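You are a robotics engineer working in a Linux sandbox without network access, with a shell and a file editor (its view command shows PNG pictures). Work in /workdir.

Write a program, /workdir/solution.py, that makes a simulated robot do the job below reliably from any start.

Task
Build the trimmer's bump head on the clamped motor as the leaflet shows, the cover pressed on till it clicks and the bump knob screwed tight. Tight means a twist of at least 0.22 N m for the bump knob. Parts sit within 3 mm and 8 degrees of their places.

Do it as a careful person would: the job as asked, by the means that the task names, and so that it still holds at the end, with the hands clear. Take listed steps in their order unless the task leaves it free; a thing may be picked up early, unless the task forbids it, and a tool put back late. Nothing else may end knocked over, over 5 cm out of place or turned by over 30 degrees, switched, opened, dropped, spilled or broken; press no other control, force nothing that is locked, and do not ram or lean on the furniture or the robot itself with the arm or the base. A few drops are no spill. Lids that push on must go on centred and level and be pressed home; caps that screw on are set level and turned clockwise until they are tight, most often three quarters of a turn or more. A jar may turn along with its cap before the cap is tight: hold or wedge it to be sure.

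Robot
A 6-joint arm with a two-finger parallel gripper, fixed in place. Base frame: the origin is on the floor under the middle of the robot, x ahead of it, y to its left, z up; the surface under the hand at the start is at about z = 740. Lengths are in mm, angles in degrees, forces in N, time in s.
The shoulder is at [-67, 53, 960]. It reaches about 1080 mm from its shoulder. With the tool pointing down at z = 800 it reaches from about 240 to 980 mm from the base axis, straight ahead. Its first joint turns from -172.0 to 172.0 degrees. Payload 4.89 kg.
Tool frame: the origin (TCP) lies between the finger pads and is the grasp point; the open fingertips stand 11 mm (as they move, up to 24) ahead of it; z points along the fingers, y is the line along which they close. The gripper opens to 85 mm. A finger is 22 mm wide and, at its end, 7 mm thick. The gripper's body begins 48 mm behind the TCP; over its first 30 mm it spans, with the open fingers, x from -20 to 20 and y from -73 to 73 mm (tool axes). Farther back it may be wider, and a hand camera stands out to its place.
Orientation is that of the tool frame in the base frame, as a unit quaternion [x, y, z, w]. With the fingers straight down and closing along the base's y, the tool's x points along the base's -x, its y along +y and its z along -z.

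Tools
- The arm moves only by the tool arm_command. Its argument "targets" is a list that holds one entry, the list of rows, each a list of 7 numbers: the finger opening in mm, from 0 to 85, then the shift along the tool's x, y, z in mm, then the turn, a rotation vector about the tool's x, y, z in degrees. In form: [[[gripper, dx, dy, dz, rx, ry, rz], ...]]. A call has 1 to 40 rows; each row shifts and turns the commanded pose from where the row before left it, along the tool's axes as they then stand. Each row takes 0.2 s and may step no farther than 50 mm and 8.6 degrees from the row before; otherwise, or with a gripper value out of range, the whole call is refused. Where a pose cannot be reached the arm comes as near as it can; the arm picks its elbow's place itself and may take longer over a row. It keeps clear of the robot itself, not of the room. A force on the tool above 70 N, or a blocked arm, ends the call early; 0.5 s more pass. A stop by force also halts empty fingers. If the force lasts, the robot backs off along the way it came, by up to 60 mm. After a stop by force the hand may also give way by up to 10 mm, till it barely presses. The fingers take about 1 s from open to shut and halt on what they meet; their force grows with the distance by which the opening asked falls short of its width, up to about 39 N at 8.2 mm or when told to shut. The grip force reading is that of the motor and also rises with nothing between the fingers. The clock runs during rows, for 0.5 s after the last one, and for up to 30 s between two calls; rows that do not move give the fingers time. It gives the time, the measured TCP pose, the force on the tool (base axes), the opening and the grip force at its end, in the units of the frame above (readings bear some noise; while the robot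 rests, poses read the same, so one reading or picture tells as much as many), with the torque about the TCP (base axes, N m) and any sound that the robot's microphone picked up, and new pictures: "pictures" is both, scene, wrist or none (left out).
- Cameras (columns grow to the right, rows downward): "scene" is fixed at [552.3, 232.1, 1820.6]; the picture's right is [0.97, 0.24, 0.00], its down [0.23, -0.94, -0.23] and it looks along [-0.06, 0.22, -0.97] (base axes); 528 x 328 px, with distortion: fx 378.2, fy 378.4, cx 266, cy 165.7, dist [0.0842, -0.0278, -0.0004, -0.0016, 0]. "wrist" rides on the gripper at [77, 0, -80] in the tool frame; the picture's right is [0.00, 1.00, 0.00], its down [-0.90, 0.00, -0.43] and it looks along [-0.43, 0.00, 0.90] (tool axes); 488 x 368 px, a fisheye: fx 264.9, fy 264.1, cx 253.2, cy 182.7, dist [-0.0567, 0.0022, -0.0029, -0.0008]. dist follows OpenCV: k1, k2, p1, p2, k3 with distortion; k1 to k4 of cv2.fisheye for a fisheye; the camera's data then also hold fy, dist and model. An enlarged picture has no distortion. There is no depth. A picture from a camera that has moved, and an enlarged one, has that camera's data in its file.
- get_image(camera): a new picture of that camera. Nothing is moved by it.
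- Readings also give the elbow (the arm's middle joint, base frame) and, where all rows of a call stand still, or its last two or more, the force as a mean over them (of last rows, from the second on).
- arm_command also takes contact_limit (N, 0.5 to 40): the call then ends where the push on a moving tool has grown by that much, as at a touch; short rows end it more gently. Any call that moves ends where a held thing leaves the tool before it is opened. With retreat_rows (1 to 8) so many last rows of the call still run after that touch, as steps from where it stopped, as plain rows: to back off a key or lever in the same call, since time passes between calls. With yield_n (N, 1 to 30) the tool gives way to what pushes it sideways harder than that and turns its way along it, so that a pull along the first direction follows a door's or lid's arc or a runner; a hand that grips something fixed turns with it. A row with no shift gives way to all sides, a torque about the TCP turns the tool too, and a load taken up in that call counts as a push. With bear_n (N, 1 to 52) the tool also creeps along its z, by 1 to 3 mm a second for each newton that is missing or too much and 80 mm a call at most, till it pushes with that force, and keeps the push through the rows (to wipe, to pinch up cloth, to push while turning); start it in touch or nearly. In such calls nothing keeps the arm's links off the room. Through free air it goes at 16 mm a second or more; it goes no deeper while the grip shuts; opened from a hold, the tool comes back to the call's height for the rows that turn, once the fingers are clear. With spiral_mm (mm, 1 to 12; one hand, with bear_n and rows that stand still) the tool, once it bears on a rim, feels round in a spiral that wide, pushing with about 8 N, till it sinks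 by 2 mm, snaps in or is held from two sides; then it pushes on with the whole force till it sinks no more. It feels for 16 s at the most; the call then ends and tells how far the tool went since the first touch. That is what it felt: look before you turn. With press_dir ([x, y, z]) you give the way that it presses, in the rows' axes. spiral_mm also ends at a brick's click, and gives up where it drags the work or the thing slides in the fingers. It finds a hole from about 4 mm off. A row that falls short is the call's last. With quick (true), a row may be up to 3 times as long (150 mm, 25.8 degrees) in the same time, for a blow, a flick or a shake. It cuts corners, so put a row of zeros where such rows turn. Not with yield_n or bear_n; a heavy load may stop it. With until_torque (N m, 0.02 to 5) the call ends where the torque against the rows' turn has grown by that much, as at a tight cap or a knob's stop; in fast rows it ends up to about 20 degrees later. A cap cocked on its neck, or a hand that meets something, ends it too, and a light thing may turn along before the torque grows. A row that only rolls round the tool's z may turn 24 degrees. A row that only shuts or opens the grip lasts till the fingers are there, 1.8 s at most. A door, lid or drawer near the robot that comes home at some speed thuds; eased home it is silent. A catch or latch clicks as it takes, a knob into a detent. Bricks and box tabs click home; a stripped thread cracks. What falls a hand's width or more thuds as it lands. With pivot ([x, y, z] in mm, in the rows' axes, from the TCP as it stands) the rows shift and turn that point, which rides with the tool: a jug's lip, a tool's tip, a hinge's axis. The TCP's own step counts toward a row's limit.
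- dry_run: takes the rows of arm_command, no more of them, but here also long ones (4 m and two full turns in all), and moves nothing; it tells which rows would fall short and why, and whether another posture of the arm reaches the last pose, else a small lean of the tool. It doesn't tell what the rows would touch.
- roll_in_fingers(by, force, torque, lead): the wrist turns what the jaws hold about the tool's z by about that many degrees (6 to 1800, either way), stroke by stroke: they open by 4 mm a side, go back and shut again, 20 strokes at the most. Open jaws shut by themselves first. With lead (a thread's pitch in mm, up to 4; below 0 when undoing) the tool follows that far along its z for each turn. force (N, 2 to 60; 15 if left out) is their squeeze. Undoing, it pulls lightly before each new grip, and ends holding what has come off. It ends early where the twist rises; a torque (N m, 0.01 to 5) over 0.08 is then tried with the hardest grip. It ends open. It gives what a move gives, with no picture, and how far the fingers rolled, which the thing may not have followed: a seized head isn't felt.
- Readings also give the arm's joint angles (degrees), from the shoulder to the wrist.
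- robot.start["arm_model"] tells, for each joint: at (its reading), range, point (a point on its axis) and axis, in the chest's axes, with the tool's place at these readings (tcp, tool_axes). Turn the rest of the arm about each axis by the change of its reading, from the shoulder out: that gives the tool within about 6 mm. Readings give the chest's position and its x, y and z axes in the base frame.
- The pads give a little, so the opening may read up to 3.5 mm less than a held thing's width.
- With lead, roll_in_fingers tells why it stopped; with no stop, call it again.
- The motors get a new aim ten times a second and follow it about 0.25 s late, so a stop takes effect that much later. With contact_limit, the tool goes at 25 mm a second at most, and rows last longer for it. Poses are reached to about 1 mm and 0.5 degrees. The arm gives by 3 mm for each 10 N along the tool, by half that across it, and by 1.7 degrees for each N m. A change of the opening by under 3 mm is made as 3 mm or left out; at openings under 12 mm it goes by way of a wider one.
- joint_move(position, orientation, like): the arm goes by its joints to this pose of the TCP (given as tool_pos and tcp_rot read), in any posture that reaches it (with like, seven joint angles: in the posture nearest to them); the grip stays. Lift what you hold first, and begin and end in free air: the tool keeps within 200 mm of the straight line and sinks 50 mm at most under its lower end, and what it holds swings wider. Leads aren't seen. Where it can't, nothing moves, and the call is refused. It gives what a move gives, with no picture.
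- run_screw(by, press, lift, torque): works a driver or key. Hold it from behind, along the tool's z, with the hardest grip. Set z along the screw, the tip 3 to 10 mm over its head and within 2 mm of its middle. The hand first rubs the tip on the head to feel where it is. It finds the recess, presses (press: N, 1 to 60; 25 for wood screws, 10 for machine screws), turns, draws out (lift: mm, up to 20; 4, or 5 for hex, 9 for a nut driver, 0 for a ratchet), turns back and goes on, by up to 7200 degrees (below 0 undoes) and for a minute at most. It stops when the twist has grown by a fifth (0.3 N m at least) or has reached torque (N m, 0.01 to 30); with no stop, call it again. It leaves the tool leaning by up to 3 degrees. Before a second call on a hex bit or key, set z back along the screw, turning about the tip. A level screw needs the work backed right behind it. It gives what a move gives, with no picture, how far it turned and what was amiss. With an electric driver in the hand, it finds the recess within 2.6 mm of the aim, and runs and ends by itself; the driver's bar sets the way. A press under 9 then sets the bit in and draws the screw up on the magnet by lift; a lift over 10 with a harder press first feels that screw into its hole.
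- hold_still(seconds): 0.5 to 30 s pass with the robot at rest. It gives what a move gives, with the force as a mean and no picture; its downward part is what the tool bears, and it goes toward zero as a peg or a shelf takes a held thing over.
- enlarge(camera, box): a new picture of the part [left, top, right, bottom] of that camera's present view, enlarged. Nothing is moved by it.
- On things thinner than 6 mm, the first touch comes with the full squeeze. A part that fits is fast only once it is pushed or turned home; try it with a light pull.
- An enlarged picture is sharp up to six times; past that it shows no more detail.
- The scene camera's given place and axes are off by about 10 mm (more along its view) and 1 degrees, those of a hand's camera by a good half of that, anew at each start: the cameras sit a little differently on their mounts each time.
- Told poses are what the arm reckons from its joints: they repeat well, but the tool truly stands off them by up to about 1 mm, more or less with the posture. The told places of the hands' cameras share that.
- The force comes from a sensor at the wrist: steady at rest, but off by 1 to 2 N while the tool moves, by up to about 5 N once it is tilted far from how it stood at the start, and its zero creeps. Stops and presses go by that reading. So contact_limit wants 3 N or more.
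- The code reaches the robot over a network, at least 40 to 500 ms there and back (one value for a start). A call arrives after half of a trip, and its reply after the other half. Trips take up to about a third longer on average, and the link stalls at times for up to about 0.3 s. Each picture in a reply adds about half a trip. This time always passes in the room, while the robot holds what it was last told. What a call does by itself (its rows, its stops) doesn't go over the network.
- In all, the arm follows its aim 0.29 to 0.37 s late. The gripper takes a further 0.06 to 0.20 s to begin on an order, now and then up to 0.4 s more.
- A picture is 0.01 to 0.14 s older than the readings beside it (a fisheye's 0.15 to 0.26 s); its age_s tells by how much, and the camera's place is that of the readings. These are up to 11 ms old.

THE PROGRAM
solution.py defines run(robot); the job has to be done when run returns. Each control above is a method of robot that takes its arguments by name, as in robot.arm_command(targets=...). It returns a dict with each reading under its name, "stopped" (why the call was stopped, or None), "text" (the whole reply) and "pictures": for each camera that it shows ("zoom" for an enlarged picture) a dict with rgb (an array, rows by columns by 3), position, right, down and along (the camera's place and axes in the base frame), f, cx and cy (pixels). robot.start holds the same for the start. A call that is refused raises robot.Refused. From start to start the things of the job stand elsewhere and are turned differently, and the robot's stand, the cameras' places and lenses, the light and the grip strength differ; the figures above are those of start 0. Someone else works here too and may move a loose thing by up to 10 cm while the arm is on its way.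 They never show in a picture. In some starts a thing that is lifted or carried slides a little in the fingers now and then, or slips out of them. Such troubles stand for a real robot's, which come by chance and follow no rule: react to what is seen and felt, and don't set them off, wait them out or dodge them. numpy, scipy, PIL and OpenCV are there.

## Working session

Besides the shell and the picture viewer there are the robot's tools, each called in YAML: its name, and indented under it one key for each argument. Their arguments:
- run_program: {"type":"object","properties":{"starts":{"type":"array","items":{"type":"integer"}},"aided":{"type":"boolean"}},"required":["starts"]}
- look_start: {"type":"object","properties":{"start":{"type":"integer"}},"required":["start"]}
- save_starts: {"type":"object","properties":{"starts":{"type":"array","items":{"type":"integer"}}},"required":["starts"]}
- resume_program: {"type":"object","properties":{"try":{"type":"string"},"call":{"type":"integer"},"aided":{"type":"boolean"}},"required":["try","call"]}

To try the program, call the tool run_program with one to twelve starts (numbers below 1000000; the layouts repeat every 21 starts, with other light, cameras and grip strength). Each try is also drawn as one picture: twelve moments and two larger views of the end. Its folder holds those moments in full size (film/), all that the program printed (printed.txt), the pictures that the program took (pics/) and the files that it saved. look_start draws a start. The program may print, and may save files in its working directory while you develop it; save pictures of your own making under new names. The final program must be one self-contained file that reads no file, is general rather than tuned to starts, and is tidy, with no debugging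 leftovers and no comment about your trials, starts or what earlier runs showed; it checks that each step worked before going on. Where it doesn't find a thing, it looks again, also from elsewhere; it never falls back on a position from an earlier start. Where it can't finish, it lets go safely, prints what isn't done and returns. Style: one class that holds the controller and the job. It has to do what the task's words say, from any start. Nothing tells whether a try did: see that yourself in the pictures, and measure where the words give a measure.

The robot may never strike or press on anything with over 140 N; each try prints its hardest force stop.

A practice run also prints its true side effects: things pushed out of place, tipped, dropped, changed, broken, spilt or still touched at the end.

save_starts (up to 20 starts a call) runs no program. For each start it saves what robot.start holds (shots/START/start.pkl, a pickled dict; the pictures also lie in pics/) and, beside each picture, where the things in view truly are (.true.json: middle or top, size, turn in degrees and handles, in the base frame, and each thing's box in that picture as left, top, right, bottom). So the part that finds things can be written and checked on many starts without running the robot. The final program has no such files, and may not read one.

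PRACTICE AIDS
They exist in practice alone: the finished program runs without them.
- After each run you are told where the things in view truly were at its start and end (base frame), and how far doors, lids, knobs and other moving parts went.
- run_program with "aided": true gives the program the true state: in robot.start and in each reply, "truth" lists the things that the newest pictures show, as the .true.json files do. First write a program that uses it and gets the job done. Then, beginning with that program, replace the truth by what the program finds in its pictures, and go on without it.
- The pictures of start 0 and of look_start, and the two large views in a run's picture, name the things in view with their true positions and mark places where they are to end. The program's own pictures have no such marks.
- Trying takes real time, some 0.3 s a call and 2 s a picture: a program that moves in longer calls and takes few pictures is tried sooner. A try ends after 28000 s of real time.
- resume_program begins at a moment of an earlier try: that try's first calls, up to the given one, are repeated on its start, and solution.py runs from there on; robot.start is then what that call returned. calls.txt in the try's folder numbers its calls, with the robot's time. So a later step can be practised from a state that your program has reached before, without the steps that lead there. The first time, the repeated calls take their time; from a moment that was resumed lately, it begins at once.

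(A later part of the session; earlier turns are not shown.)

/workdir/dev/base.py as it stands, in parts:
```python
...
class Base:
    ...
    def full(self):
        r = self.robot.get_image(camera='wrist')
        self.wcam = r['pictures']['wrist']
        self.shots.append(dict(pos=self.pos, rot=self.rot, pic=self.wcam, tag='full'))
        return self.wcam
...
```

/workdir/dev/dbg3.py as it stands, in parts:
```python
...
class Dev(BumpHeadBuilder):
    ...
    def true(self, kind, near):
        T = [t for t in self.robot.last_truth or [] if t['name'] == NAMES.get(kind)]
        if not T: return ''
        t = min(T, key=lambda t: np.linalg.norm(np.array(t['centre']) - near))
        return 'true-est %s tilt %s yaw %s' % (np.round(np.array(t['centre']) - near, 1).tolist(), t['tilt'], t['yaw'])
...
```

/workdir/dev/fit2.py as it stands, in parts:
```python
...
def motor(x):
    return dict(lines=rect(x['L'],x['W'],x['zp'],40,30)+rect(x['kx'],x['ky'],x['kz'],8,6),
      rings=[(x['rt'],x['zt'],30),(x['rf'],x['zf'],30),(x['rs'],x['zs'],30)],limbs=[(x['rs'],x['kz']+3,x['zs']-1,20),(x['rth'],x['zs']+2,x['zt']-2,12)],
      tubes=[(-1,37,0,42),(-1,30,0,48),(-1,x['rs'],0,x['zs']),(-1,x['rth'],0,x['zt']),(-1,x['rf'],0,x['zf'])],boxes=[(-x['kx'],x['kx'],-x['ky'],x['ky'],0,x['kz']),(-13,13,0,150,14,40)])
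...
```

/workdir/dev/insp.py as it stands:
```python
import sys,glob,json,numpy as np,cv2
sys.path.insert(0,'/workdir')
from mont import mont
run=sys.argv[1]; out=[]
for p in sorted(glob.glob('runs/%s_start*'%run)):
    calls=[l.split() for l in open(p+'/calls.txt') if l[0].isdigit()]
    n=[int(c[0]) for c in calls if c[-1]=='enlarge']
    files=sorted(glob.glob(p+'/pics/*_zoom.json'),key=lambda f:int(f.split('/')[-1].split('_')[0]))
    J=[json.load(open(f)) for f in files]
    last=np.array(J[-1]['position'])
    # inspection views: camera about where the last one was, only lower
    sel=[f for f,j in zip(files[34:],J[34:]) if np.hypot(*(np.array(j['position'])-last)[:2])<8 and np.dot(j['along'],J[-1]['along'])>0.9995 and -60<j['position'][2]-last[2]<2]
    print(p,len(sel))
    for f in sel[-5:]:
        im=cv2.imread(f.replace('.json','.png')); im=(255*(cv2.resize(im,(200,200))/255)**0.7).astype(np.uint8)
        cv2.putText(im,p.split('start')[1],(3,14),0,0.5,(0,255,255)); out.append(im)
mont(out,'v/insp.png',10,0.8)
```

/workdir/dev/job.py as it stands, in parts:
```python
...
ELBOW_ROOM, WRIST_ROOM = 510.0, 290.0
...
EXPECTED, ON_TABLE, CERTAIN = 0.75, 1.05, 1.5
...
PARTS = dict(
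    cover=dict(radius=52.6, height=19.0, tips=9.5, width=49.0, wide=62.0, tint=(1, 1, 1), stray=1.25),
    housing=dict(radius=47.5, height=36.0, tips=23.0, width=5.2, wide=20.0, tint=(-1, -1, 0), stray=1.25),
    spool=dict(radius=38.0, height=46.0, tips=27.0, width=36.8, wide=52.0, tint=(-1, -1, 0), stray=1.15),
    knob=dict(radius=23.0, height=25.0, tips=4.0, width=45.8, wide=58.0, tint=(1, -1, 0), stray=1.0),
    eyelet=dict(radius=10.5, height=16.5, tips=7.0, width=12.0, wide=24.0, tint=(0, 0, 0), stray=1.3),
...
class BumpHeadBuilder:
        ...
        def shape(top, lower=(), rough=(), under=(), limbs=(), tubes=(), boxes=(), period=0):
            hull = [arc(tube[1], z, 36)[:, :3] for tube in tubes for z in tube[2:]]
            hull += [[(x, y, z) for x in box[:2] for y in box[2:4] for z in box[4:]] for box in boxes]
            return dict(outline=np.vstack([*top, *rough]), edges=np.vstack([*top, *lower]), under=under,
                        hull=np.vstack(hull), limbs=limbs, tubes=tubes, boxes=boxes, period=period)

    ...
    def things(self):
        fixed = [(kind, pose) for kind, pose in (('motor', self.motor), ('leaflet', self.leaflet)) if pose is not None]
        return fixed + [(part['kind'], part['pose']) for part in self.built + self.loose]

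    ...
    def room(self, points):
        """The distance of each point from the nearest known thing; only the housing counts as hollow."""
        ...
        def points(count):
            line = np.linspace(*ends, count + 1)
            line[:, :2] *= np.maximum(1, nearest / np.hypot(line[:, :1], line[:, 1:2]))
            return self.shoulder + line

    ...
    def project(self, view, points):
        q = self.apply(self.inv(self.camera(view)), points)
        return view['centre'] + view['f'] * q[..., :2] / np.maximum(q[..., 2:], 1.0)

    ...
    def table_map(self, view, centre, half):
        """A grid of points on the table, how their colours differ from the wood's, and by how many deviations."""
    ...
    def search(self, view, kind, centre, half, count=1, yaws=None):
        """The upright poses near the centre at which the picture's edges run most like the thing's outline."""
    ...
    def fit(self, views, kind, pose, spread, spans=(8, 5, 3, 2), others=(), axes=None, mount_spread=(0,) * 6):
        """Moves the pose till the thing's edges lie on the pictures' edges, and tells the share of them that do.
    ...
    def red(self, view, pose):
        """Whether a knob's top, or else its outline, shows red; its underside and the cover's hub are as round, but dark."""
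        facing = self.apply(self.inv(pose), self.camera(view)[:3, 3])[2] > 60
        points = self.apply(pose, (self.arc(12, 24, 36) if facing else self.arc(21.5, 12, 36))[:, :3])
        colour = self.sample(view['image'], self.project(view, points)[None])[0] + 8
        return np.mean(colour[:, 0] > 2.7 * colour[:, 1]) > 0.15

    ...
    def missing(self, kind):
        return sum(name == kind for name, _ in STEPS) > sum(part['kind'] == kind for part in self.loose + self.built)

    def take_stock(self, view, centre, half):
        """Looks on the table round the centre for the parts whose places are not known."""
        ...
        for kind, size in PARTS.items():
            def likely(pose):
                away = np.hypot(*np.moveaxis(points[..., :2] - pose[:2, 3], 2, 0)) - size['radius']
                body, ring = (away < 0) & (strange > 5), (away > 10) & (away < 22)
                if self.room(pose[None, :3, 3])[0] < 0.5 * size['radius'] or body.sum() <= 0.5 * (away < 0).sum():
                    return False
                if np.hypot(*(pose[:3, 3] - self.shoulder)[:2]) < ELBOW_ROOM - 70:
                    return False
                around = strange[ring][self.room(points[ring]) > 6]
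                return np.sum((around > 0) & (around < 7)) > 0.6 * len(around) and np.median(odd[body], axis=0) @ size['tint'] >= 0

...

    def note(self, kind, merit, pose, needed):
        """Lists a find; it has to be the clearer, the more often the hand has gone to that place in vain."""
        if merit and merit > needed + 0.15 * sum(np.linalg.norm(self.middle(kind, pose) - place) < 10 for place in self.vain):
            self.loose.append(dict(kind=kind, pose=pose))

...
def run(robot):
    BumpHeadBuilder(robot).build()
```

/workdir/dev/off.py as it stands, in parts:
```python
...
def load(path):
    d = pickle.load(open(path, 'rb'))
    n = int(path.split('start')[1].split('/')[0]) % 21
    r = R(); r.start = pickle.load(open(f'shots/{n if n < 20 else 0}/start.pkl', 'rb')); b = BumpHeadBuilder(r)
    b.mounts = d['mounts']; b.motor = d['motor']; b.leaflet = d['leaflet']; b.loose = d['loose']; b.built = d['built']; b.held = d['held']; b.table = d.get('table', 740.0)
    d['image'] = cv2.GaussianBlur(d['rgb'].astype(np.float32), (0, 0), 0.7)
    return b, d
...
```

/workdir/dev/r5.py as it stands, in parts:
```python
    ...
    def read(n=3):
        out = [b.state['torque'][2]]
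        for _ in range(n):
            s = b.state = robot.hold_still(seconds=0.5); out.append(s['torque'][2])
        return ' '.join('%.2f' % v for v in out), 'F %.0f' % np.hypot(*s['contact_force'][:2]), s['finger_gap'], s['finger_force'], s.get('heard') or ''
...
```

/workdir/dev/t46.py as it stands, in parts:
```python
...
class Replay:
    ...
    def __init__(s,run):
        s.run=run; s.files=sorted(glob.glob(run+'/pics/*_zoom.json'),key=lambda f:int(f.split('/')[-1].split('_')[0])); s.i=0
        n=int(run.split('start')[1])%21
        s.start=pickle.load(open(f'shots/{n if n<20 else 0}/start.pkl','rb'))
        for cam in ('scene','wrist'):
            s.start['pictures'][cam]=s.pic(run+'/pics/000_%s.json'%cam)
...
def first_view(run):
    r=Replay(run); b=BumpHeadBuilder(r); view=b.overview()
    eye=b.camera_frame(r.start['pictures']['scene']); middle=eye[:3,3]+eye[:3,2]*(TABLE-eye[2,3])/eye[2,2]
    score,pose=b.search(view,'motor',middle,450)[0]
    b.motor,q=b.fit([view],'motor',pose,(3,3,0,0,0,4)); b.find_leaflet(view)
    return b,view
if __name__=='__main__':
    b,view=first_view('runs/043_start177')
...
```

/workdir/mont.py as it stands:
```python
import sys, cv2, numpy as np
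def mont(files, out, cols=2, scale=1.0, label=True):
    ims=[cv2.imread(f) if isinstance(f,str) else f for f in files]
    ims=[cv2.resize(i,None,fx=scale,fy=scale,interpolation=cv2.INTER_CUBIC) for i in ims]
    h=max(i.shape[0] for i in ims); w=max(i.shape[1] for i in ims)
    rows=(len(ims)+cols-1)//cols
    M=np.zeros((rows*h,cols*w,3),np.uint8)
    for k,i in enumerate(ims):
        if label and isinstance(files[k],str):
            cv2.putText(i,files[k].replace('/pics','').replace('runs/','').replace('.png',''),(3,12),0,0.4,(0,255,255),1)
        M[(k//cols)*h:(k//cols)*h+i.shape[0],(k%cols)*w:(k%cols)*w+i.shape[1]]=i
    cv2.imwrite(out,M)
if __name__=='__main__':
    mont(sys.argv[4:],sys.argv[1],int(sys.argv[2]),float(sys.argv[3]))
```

View /workdir/v/k.png

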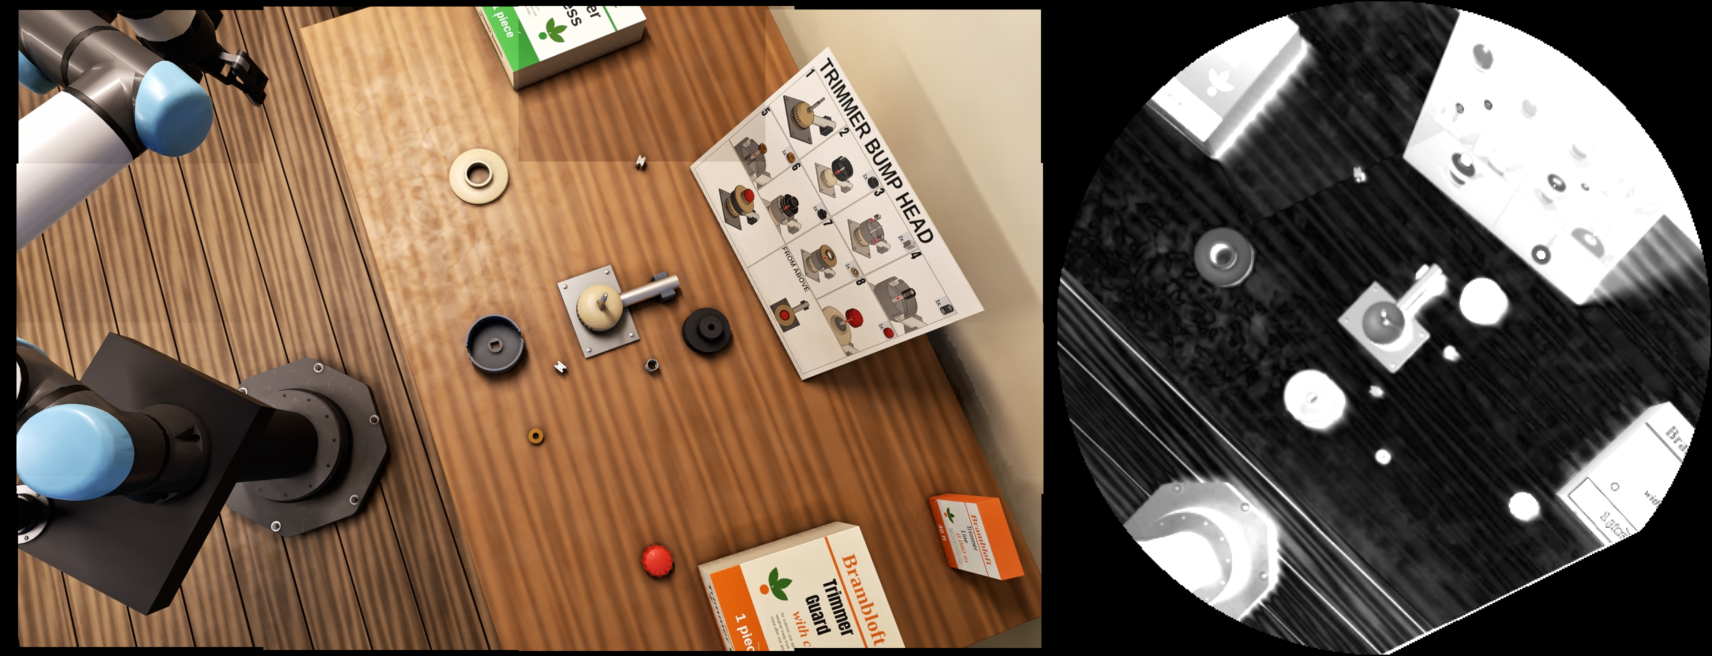

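```bash
cd /workdir; python3 - <<'E'
s=open('/workdir/dev/job.py').read()
old=s[s.index("            def likely(pose):"):s.index("    def note(self, kind, merit, pose, needed):")]
new='''            def likely(pose, contrast):
                away = np.hypot(*np.moveaxis(points[..., :2] - pose[:2, 3], 2, 0)) - size['radius']
                body, ring = (away < 0) & (strange > contrast), (away > 10) & (away < 22)
                if self.room(pose[None, :3, 3])[0] < 0.5 * size['radius'] or body.sum() <= 0.5 * (away < 0).sum():
                    return False
                if np.hypot(*(pose[:3, 3] - self.shoulder)[:2]) < ELBOW_ROOM - 70 or kind == 'knob' and not self.red(view, pose):
                    return False
                around = strange[ring][self.room(points[ring]) > 6]
                return np.sum((around > 0) & (around < 7)) > 0.6 * len(around) and np.median(odd[body], axis=0) @ size['tint'] >= 0

            # in glare the wood is nearly as pale as the cover, so a clear outline needs less contrast
            for score, pose in self.search(view, kind, centre, half, 60) if self.missing(kind) else ():
                if score > 0.2 and self.missing(kind) and likely(pose, 2 if score > 0.75 else 5):
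                    pose, quality = self.fit([view], kind, pose, (2, 2, 0, 0, 0, 4), (3, 2, 2))
                    self.note(kind, score + quality, pose, ON_TABLE)

'''
s=s.replace(old,new)
open('/workdir/dev/job.py','w').write(s)
E
cat > dev/t47.py <<'E'
from t46 import *
from multiprocessing import Pool
import importlib.util
def loadcls(f):
    sp=importlib.util.spec_from_file_location('m'+str(abs(hash(f))),f); m=importlib.util.module_from_spec(sp); sp.loader.exec_module(m); return m.BumpHeadBuilder
OLD=loadcls('dev/job_v9.py')
L20=[('housing',(414,473)),('eyelet',(583,375)),('eyelet',(713,538)),('spring',(920,328)),('collar',(793,345)),('spool',(844,90)),('cover',(590,596)),('knob',(877,209))]
def truth_of(n):
    if n==20: return L20
    d=json.load(open(glob.glob(f'shots/{n}/pics/*scene*.true.json')[0])); d=d if isinstance(d,list) else next(v for v in d.values() if isinstance(v,list))
    return [(k,t['centre'][:2]) for t in d for k in N if N[k]==t['name']]
def one(run):
    try: b,view=first_view(run)
    except Exception as e: return run,repr(e)
    T=truth_of(int(run.split('start')[1])%21); out=[]
    memo={}; search=b.search
    def cached(view,kind,*a):
        if kind not in memo: memo[kind]=search(view,kind,*a)
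        return memo[kind]
    b.search=cached; tm=b.table_map(view,b.motor[:3,3],600); b.table_map=lambda *a:tm
    for cls in (OLD,BumpHeadBuilder):
        b.loose=[]; cls.take_stock(b,view,b.motor[:3,3],500)
        d=[min((np.array(c)-p['pose'][:2,3] for k,c in T if k==p['kind']),key=np.linalg.norm,default=np.full(2,999.)) for p in b.loose]
        off=np.median(d,axis=0)
        false=[p['kind'] for p,e in zip(b.loose,d) if np.linalg.norm(e-off)>20]
        out.append((false,[k for k in PARTS if b.missing(k)]))
    sc={k:max([s for s,P in memo[k] for kk,c in T if kk==k and np.linalg.norm(np.array(c)-P[:2,3]-off)<15],default=0) for k in PARTS}
    return run,out,sc,len(T)
if __name__=='__main__':
    seen={}
    for p in sorted(glob.glob('runs/0*_start*')):
        if int(p[5:8])>=int(sys.argv[1]) and len(glob.glob(p+'/pics/*_zoom.json'))>16: seen[p.split('start')[1]]=p
    with Pool(2) as P: R=P.map(one,list(seen.values()))
    print(len(R))
    for r in R:
        if len(r)==2 or any(x for o in r[1] for x in o): print(r[0][5:],r[1],r[3:] )
    for k in PARTS: print(k,np.percentile([r[2][k] for r in R if len(r)>2],[0,2,10,50]).round(2).tolist())
E
export OMP_NUM_THREADS=1 OPENBLAS_NUM_THREADS=1; time timeout 570 python3 dev/t47.py 40
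```

```text
36
042_start159 [(['spool', 'eyelet'], ['knob', 'eyelet']), (['spool', 'eyelet'], ['knob', 'eyelet'])] (8,)
043_start177 [(['knob'], ['cover']), ([], [])] (8,)
043_start180 [(['eyelet'], []), (['eyelet'], [])] (8,)
cover [0.29, 0.73, 0.94, 0.96]
housing [0.74, 0.74, 0.75, 0.77]
spool [0.38, 0.65, 0.82, 0.85]
knob [0.31, 0.49, 0.67, 0.73]
eyelet [0.69, 0.69, 0.72, 0.79]
collar [0.0, 0.51, 0.76, 0.85]
spring [0.54, 0.55, 0.75, 0.83]
real	5m39.989s
user	9m34.736s
sys	0m24.593s
```

```bash
cd /workdir; cat > dev/t48.py <<'E'
from t46 import *
ims=[]
for run in sys.argv[1:]:
    b,view=first_view(run); b.take_stock(view,b.motor[:3,3],500)
    im=view['image'][...,::-1].astype(np.uint8).copy()
    for kind,pose in b.things():
        p=b.project(view,pose[:3,3]).astype(int); cv2.circle(im,tuple(map(int,p)),30,(0,255,0),2); cv2.putText(im,kind,(int(p[0])+30,int(p[1])),0,1.0,(255,0,0),3)
    print(run,b.motor[:3,3].round(),[(p['kind'],p['pose'][:2,3].round().tolist()) for p in b.loose],len(glob.glob(run+'/pics/0[0-3]*_zoom.json')))
    ims.append(cv2.resize(im,None,fx=0.45,fy=0.45,interpolation=cv2.INTER_AREA))
cv2.imwrite('v/k.png',np.hstack([cv2.resize(i,ims[0].shape[1::-1]) for i in ims]))
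E
export OMP_NUM_THREADS=1 OPENBLAS_NUM_THREADS=1; python3 dev/t48.py runs/042_start159 runs/043_start180
```

```text
runs/042_start159 [425. 648. 740.] [('cover', [113.0, 884.0]), ('housing', [390.0, 444.0]), ('spool', [795.0, 519.0]), ('eyelet', [312.0, 769.0]), ('collar', [661.0, 642.0]), ('spring', [398.0, 814.0])] 25
runs/043_start180 [403. 658. 740.] [('cover', [106.0, 898.0]), ('housing', [374.0, 462.0]), ('spool', [755.0, 524.0]), ('knob', [636.0, 712.0]), ('eyelet', [299.0, 782.0]), ('eyelet', [324.0, 825.0]), ('collar', [631.0, 647.0]), ('spring', [379.0, 822.0])] 25
```

View /workdir/v/k.png

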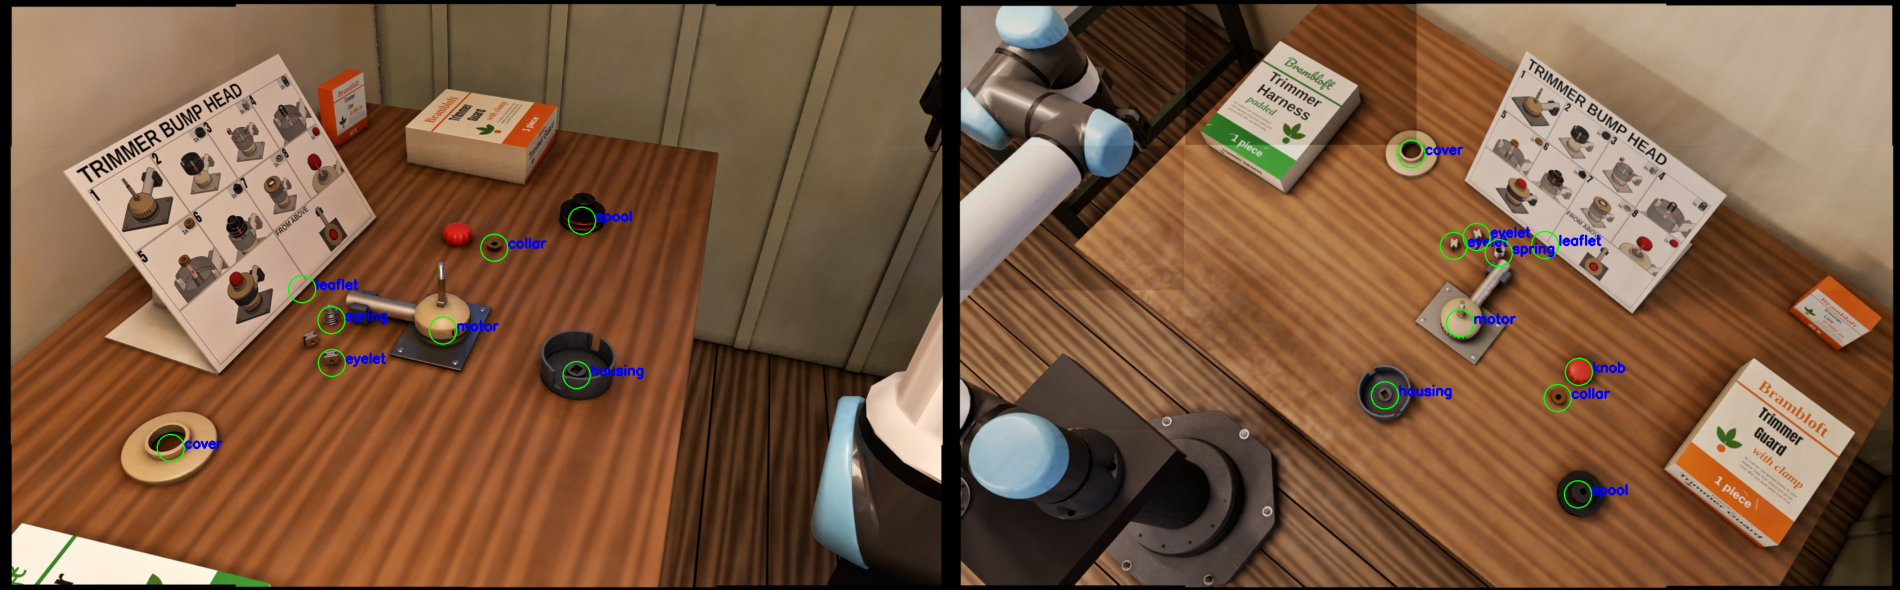

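```bash
cd /workdir; cp dev/job.py dev/job_v10.py; cp dev/job.py solution.py; diff dev/job_v9.py solution.py
```

```text
772c772
<             def likely(pose):
---
>             def likely(pose, contrast):
774c774
<                 body, ring = (away < 0) & (strange > 5), (away > 10) & (away < 22)
---
>                 body, ring = (away < 0) & (strange > contrast), (away > 10) & (away < 22)
777c777
<                 if np.hypot(*(pose[:3, 3] - self.shoulder)[:2]) < ELBOW_ROOM - 70:
---
>                 if np.hypot(*(pose[:3, 3] - self.shoulder)[:2]) < ELBOW_ROOM - 70 or kind == 'knob' and not self.red(view, pose):
781a782
>             # in glare the wood is nearly as pale as the cover, so a clear outline needs less contrast
783c784
<                 if score > 0.2 and self.missing(kind) and likely(pose):
---
>                 if score > 0.2 and self.missing(kind) and likely(pose, 2 if score > 0.75 else 5):
```

run_program:
  starts: [181,182,183,184,185,186,187,188,189,190,191,192]
  aided: false

```text
start 181: the program ran to its end; ended at 839 s after 390 calls; force stops 0; side effects: none; picture: runs/044_start181/film.png
truly, at the start (base frame, mm): spool housing middle [470.0, 675.0, 758.0], turned -52.0 degrees; line eyelet middle [615.0, 612.0, 748.0], turned 33.0 degrees; line eyelet middle [705.0, 388.0, 748.0], turned -170.0 degrees; coil spring middle [577.0, 646.0, 751.0], turned 150.0 degrees; thrust collar middle [455.0, 471.0, 744.0], turned -43.0 degrees; wound spool middle [805.0, 224.0, 763.0], turned -28.0 degrees; housing cover middle [298.0, 571.0, 749.0], turned -3.0 degrees; bump knob middle [792.0, 411.0, 753.0], turned -89.0 degrees
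truly, at the end (base frame, mm): spool housing middle [584.0, 513.0, 808.0], turned -45.0 degrees; housing cover middle [584.0, 513.0, 830.0], turned -28.0 degrees; bump knob middle [583.0, 513.0, 853.0], turned -112.0 degrees; leaflet middle [775.0, 785.0, 873.0], turned -55.0 degrees
Trouble with the knob: the part slipped out of the fingers.

start 182: the program ran to its end; ended at 726 s after 356 calls; force stops 0; side effects: none; picture: runs/044_start182/film.png
truly, at the start (base frame, mm): spool housing middle [502.0, 323.0, 758.0], turned 130.0 degrees; line eyelet middle [743.0, 316.0, 748.0], turned 100.0 degrees; line eyelet middle [650.0, 207.0, 748.0], turned -165.0 degrees; coil spring middle [873.0, 287.0, 751.0], turned -20.0 degrees; thrust collar middle [987.0, 297.0, 744.0], turned -156.0 degrees; wound spool middle [791.0, 179.0, 763.0], turned -40.0 degrees; housing cover middle [520.0, 522.0, 749.0], turned -107.0 degrees; bump knob middle [932.0, 126.0, 753.0], turned -16.0 degrees
truly, at the end (base frame, mm): housing cover middle [654.0, 372.0, 830.0], turned -146.0 degrees; bump knob middle [654.0, 371.0, 853.0], turned 17.0 degrees; leaflet middle [812.0, 618.0, 873.0], turned -54.0 degrees
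Trouble with the cover: the part slipped out of the fingers.
Trouble with the knob: the part slipped out of the fingers.

start 183: the program ran to its end; ended at 693 s after 342 calls; force stops 0; side effects: none; picture: runs/044_start183/film.png
truly, at the start (base frame, mm): spool housing middle [598.0, 722.0, 758.0], turned -49.0 degrees; line eyelet middle [709.0, 655.0, 748.0], turned -142.0 degrees; line eyelet middle [459.0, 490.0, 748.0], turned 123.0 degrees; coil spring middle [517.0, 556.0, 751.0], turned -57.0 degrees; thrust collar middle [667.0, 326.0, 744.0], turned -96.0 degrees; wound spool middle [833.0, 369.0, 763.0], turned -58.0 degrees; housing cover middle [381.0, 668.0, 749.0], turned -143.0 degrees; bump knob middle [804.0, 247.0, 753.0], turned 68.0 degrees
truly, at the end (base frame, mm): housing cover middle [653.0, 513.0, 830.0], turned -156.0 degrees; bump knob middle [654.0, 513.0, 853.0], turned 83.0 degrees; leaflet middle [863.0, 769.0, 873.0], turned -48.0 degrees

start 184: the program ran to its end; ended at 795 s after 360 calls; force stops 0; side effects: none; picture: runs/044_start184/film.png
truly, at the start (base frame, mm): spool housing middle [443.0, 485.0, 758.0], turned 147.0 degrees; line eyelet middle [409.0, 669.0, 748.0], turned 40.0 degrees; line eyelet middle [607.0, 387.0, 748.0], turned 66.0 degrees; coil spring middle [616.0, 326.0, 751.0], turned -29.0 degrees; thrust collar middle [913.0, 303.0, 744.0], turned 165.0 degrees; wound spool middle [824.0, 472.0, 763.0], turned 72.0 degrees; housing cover middle [490.0, 769.0, 749.0], turned -150.0 degrees; bump knob middle [849.0, 337.0, 753.0], turned 79.0 degrees
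truly, at the end (base frame, mm): housing cover middle [689.0, 477.0, 830.0], turned 164.0 degrees; bump knob middle [689.0, 477.0, 853.0], turned -24.0 degrees; leaflet middle [907.0, 736.0, 873.0], turned -63.0 degrees

start 185: the program ran to its end; ended at 655 s after 359 calls; force stops 0; side effects: none; picture: runs/044_start185/film.png
truly, at the start (base frame, mm): spool housing middle [477.0, 403.0, 758.0], turned 142.0 degrees; line eyelet middle [738.0, 480.0, 748.0], turned -120.0 degrees; line eyelet middle [523.0, 669.0, 748.0], turned -122.0 degrees; coil spring middle [569.0, 703.0, 751.0], turned -53.0 degrees; thrust collar middle [380.0, 548.0, 744.0], turned -4.0 degrees; wound spool middle [674.0, 408.0, 763.0], turned -174.0 degrees; housing cover middle [337.0, 794.0, 749.0], turned -153.0 degrees; bump knob middle [817.0, 363.0, 753.0], turned 130.0 degrees
truly, at the end (base frame, mm): spool housing middle [548.0, 549.0, 808.0], turned 135.0 degrees; housing cover middle [548.0, 549.0, 830.0], turned -180.0 degrees; bump knob middle [548.0, 548.0, 853.0], turned 133.0 degrees; leaflet middle [839.0, 694.0, 873.0], turned -38.0 degrees

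start 186: the program ran to its end; ended at 651 s after 321 calls; force stops 0; side effects: none; picture: runs/044_start186/film.png
truly, at the start (base frame, mm): spool housing middle [477.0, 407.0, 758.0], turned 112.0 degrees; line eyelet middle [616.0, 556.0, 748.0], turned -79.0 degrees; line eyelet middle [555.0, 500.0, 748.0], turned -17.0 degrees; coil spring middle [567.0, 342.0, 751.0], turned -92.0 degrees; thrust collar middle [622.0, 642.0, 744.0], turned -65.0 degrees; wound spool middle [832.0, 361.0, 763.0], turned 29.0 degrees; housing cover middle [479.0, 699.0, 749.0], turned 87.0 degrees; bump knob middle [785.0, 484.0, 753.0], turned 136.0 degrees
truly, at the end (base frame, mm): housing cover middle [654.0, 442.0, 830.0], turned 62.0 degrees; bump knob middle [654.0, 442.0, 853.0], turned -160.0 degrees; leaflet middle [927.0, 597.0, 873.0], turned -39.0 degrees

start 187: the program ran to its end; ended at 717 s after 345 calls; force stops 0; side effects: none; picture: runs/044_start187/film.png
truly, at the start (base frame, mm): spool housing middle [362.0, 546.0, 758.0], turned -56.0 degrees; line eyelet middle [753.0, 580.0, 748.0], turned 126.0 degrees; line eyelet middle [518.0, 565.0, 748.0], turned -115.0 degrees; coil spring middle [775.0, 232.0, 751.0], turned 83.0 degrees; thrust collar middle [459.0, 515.0, 744.0], turned -143.0 degrees; wound spool middle [881.0, 404.0, 763.0], turned 81.0 degrees; housing cover middle [538.0, 785.0, 749.0], turned 63.0 degrees; bump knob middle [650.0, 349.0, 753.0], turned -113.0 degrees
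truly, at the end (base frame, mm): spool housing middle [619.0, 478.0, 808.0], turned -45.0 degrees; housing cover middle [619.0, 478.0, 830.0], turned 44.0 degrees; bump knob middle [619.0, 477.0, 853.0], turned -144.0 degrees; leaflet middle [913.0, 628.0, 873.0], turned -40.0 degrees
Trouble with the spool: the part slipped out of the fingers.

start 188: the program ran to its end; ended at 876 s after 393 calls; force stops 0; side effects: none; picture: runs/044_start188/film.png
truly, at the start (base frame, mm): spool housing middle [414.0, 473.0, 758.0], turned 48.0 degrees; line eyelet middle [583.0, 375.0, 748.0], turned -118.0 degrees; line eyelet middle [713.0, 538.0, 748.0], turned -54.0 degrees; coil spring middle [920.0, 328.0, 751.0], turned 18.0 degrees; thrust collar middle [793.0, 345.0, 744.0], turned -96.0 degrees; wound spool middle [844.0, 90.0, 763.0], turned -88.0 degrees; housing cover middle [590.0, 596.0, 749.0], turned -53.0 degrees; bump knob middle [877.0, 209.0, 753.0], turned 102.0 degrees
truly, at the end (base frame, mm): housing cover middle [690.0, 407.0, 830.0], turned -70.0 degrees; bump knob middle [689.0, 407.0, 853.0], turned 108.0 degrees; leaflet middle [949.0, 607.0, 873.0], turned -64.0 degrees

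start 189: the program ran to its end; ended at 760 s after 339 calls; force stops 0; side effects: none; picture: runs/044_start189/film.png
truly, at the start (base frame, mm): spool housing middle [518.0, 340.0, 758.0], turned 102.0 degrees; line eyelet middle [601.0, 570.0, 748.0], turned -22.0 degrees; line eyelet middle [599.0, 731.0, 748.0], turned -60.0 degrees; coil spring middle [512.0, 564.0, 751.0], turned -55.0 degrees; thrust collar middle [557.0, 581.0, 744.0], turned 113.0 degrees; wound spool middle [889.0, 241.0, 763.0], turned 128.0 degrees; housing cover middle [468.0, 658.0, 749.0], turned -74.0 degrees; bump knob middle [718.0, 310.0, 753.0], turned 120.0 degrees
truly, at the end (base frame, mm): housing cover middle [654.0, 441.0, 830.0], turned -94.0 degrees; bump knob middle [654.0, 442.0, 853.0], turned 4.0 degrees; leaflet middle [799.0, 734.0, 873.0], turned -45.0 degrees

start 190: the program ran to its end; ended at 810 s after 336 calls; force stops 0; side effects: none; picture: runs/044_start190/film.png
truly, at the start (base frame, mm): spool housing middle [466.0, 641.0, 758.0], turned -51.0 degrees; line eyelet middle [721.0, 692.0, 748.0], turned 74.0 degrees; line eyelet middle [664.0, 393.0, 748.0], turned -75.0 degrees; coil spring middle [492.0, 472.0, 751.0], turned 148.0 degrees; thrust collar middle [619.0, 409.0, 744.0], turned 145.0 degrees; wound spool middle [883.0, 300.0, 763.0], turned -168.0 degrees; housing cover middle [310.0, 710.0, 749.0], turned 60.0 degrees; bump knob middle [848.0, 455.0, 753.0], turned -41.0 degrees
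truly, at the end (base frame, mm): housing cover middle [619.0, 549.0, 830.0], turned 34.0 degrees; bump knob middle [618.0, 548.0, 853.0], turned -53.0 degrees; leaflet middle [866.0, 804.0, 873.0], turned -35.0 degrees

start 191: the program ran to its end; ended at 633 s after 338 calls; force stops 0; side effects: none; picture: runs/044_start191/film.png
truly, at the start (base frame, mm): spool housing middle [553.0, 591.0, 758.0], turned -31.0 degrees; line eyelet middle [804.0, 367.0, 748.0], turned 127.0 degrees; line eyelet middle [841.0, 500.0, 748.0], turned -98.0 degrees; coil spring middle [673.0, 375.0, 751.0], turned -128.0 degrees; thrust collar middle [702.0, 592.0, 744.0], turned -145.0 degrees; wound spool middle [725.0, 209.0, 763.0], turned -133.0 degrees; housing cover middle [419.0, 692.0, 749.0], turned 156.0 degrees; bump knob middle [827.0, 298.0, 753.0], turned 97.0 degrees
truly, at the end (base frame, mm): housing cover middle [689.0, 478.0, 830.0], turned 129.0 degrees; bump knob middle [689.0, 478.0, 853.0], turned 105.0 degrees; leaflet middle [968.0, 705.0, 873.0], turned -50.0 degrees

start 192: the program ran to its end; ended at 726 s after 338 calls; force stops 0; side effects: none; picture: runs/044_start192/film.png
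truly, at the start (base frame, mm): spool housing middle [466.0, 467.0, 758.0], turned -151.0 degrees; line eyelet middle [498.0, 332.0, 748.0], turned -72.0 degrees; line eyelet middle [663.0, 553.0, 748.0], turned -68.0 degrees; coil spring middle [989.0, 238.0, 751.0], turned 27.0 degrees; thrust collar middle [926.0, 325.0, 744.0], turned -25.0 degrees; wound spool middle [705.0, 160.0, 763.0], turned -155.0 degrees; housing cover middle [394.0, 704.0, 749.0], turned -139.0 degrees; bump knob middle [603.0, 352.0, 753.0], turned -127.0 degrees
truly, at the end (base frame, mm): spool housing middle [654.0, 442.0, 808.0], turned 135.0 degrees; housing cover middle [654.0, 442.0, 830.0], turned 174.0 degrees; bump knob middle [654.0, 442.0, 853.0], turned -128.0 degrees; leaflet middle [790.0, 774.0, 873.0], turned -55.0 degrees
```

```bash
cd /workdir; cmp solution.py dev/job_v10.py && cmp solution.py runs/044_start192/solution.py && echo "solution.py = tested v10"; python3 dev/insp.py 044 | tr '\n' ' '; cat runs/044_start*/printed.txt | sort | uniq -c
```

```text
solution.py = tested v10
runs/044_start181 6 runs/044_start182 6 runs/044_start183 6 runs/044_start184 6 runs/044_start185 6 runs/044_start186 7 runs/044_start187 6 runs/044_start188 8 runs/044_start189 6 runs/044_start190 6 runs/044_start191 6 runs/044_start192 6       1 Trouble with the cover: the part slipped out of the fingers.
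      2 Trouble with the knob: the part slipped out of the fingers.
      1 Trouble with the spool: the part slipped out of the fingers.
```

View /workdir/v/insp.png

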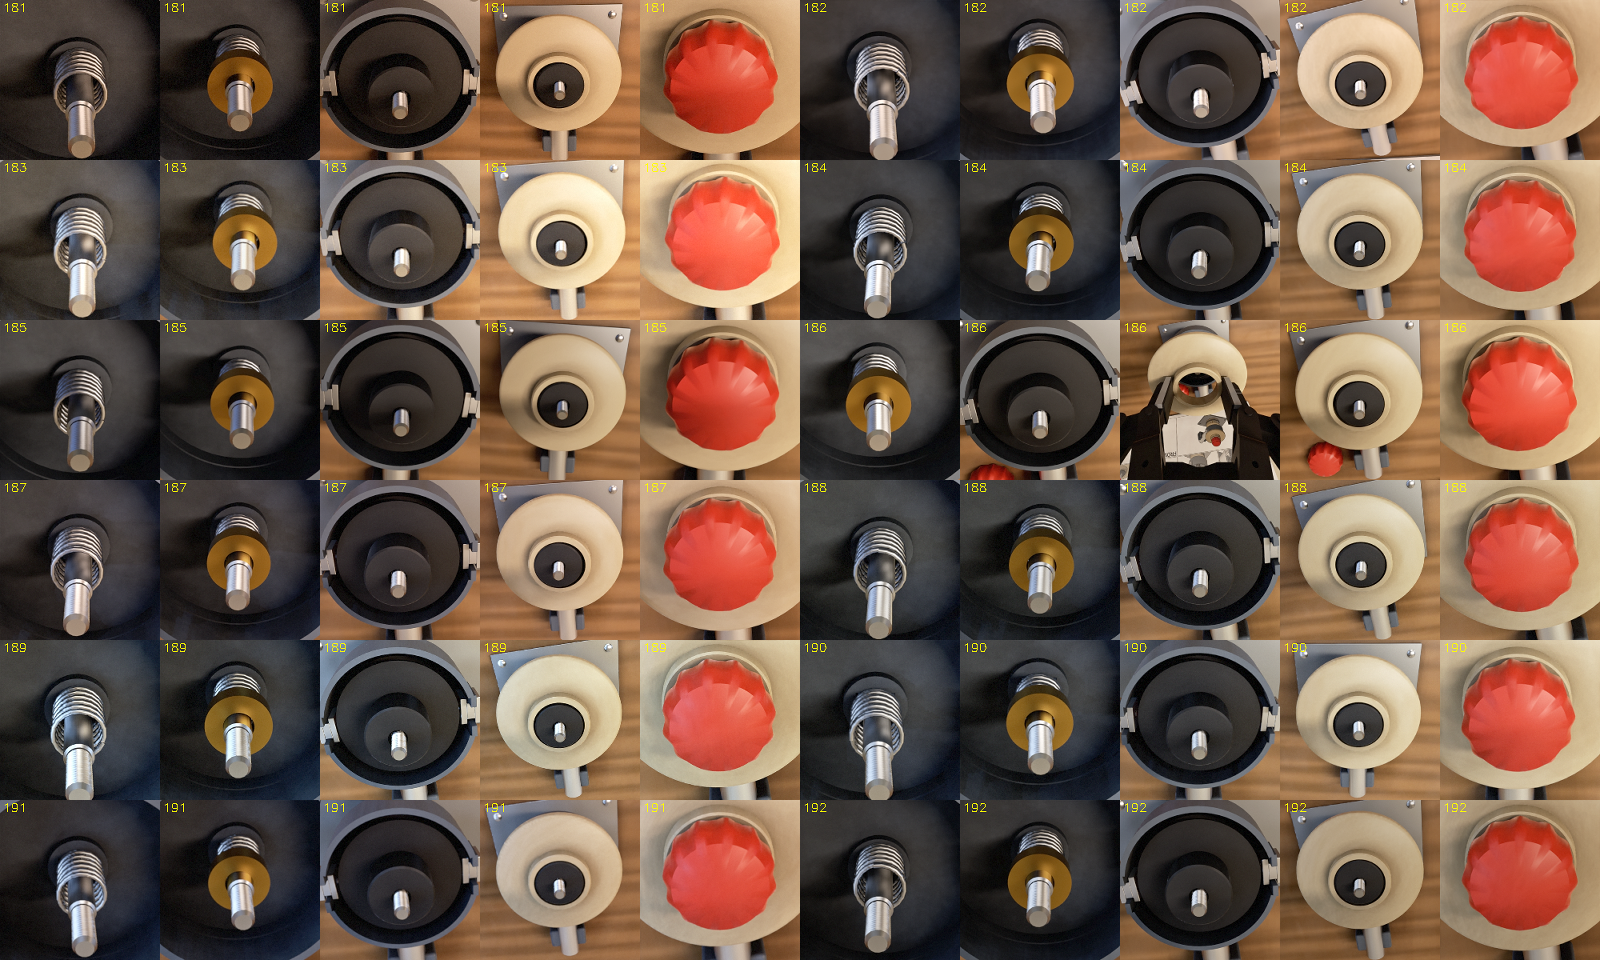

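```bash
cd /workdir; cmp solution.py dev/job_v10.py && echo same; wc solution.py; ls; ls -d tries/* 2>/dev/null | tail -5
```

```text
same
 1291  9220 75046 solution.py
dev
mont.py
pics
runs
shots
solution.py
start0
v
```

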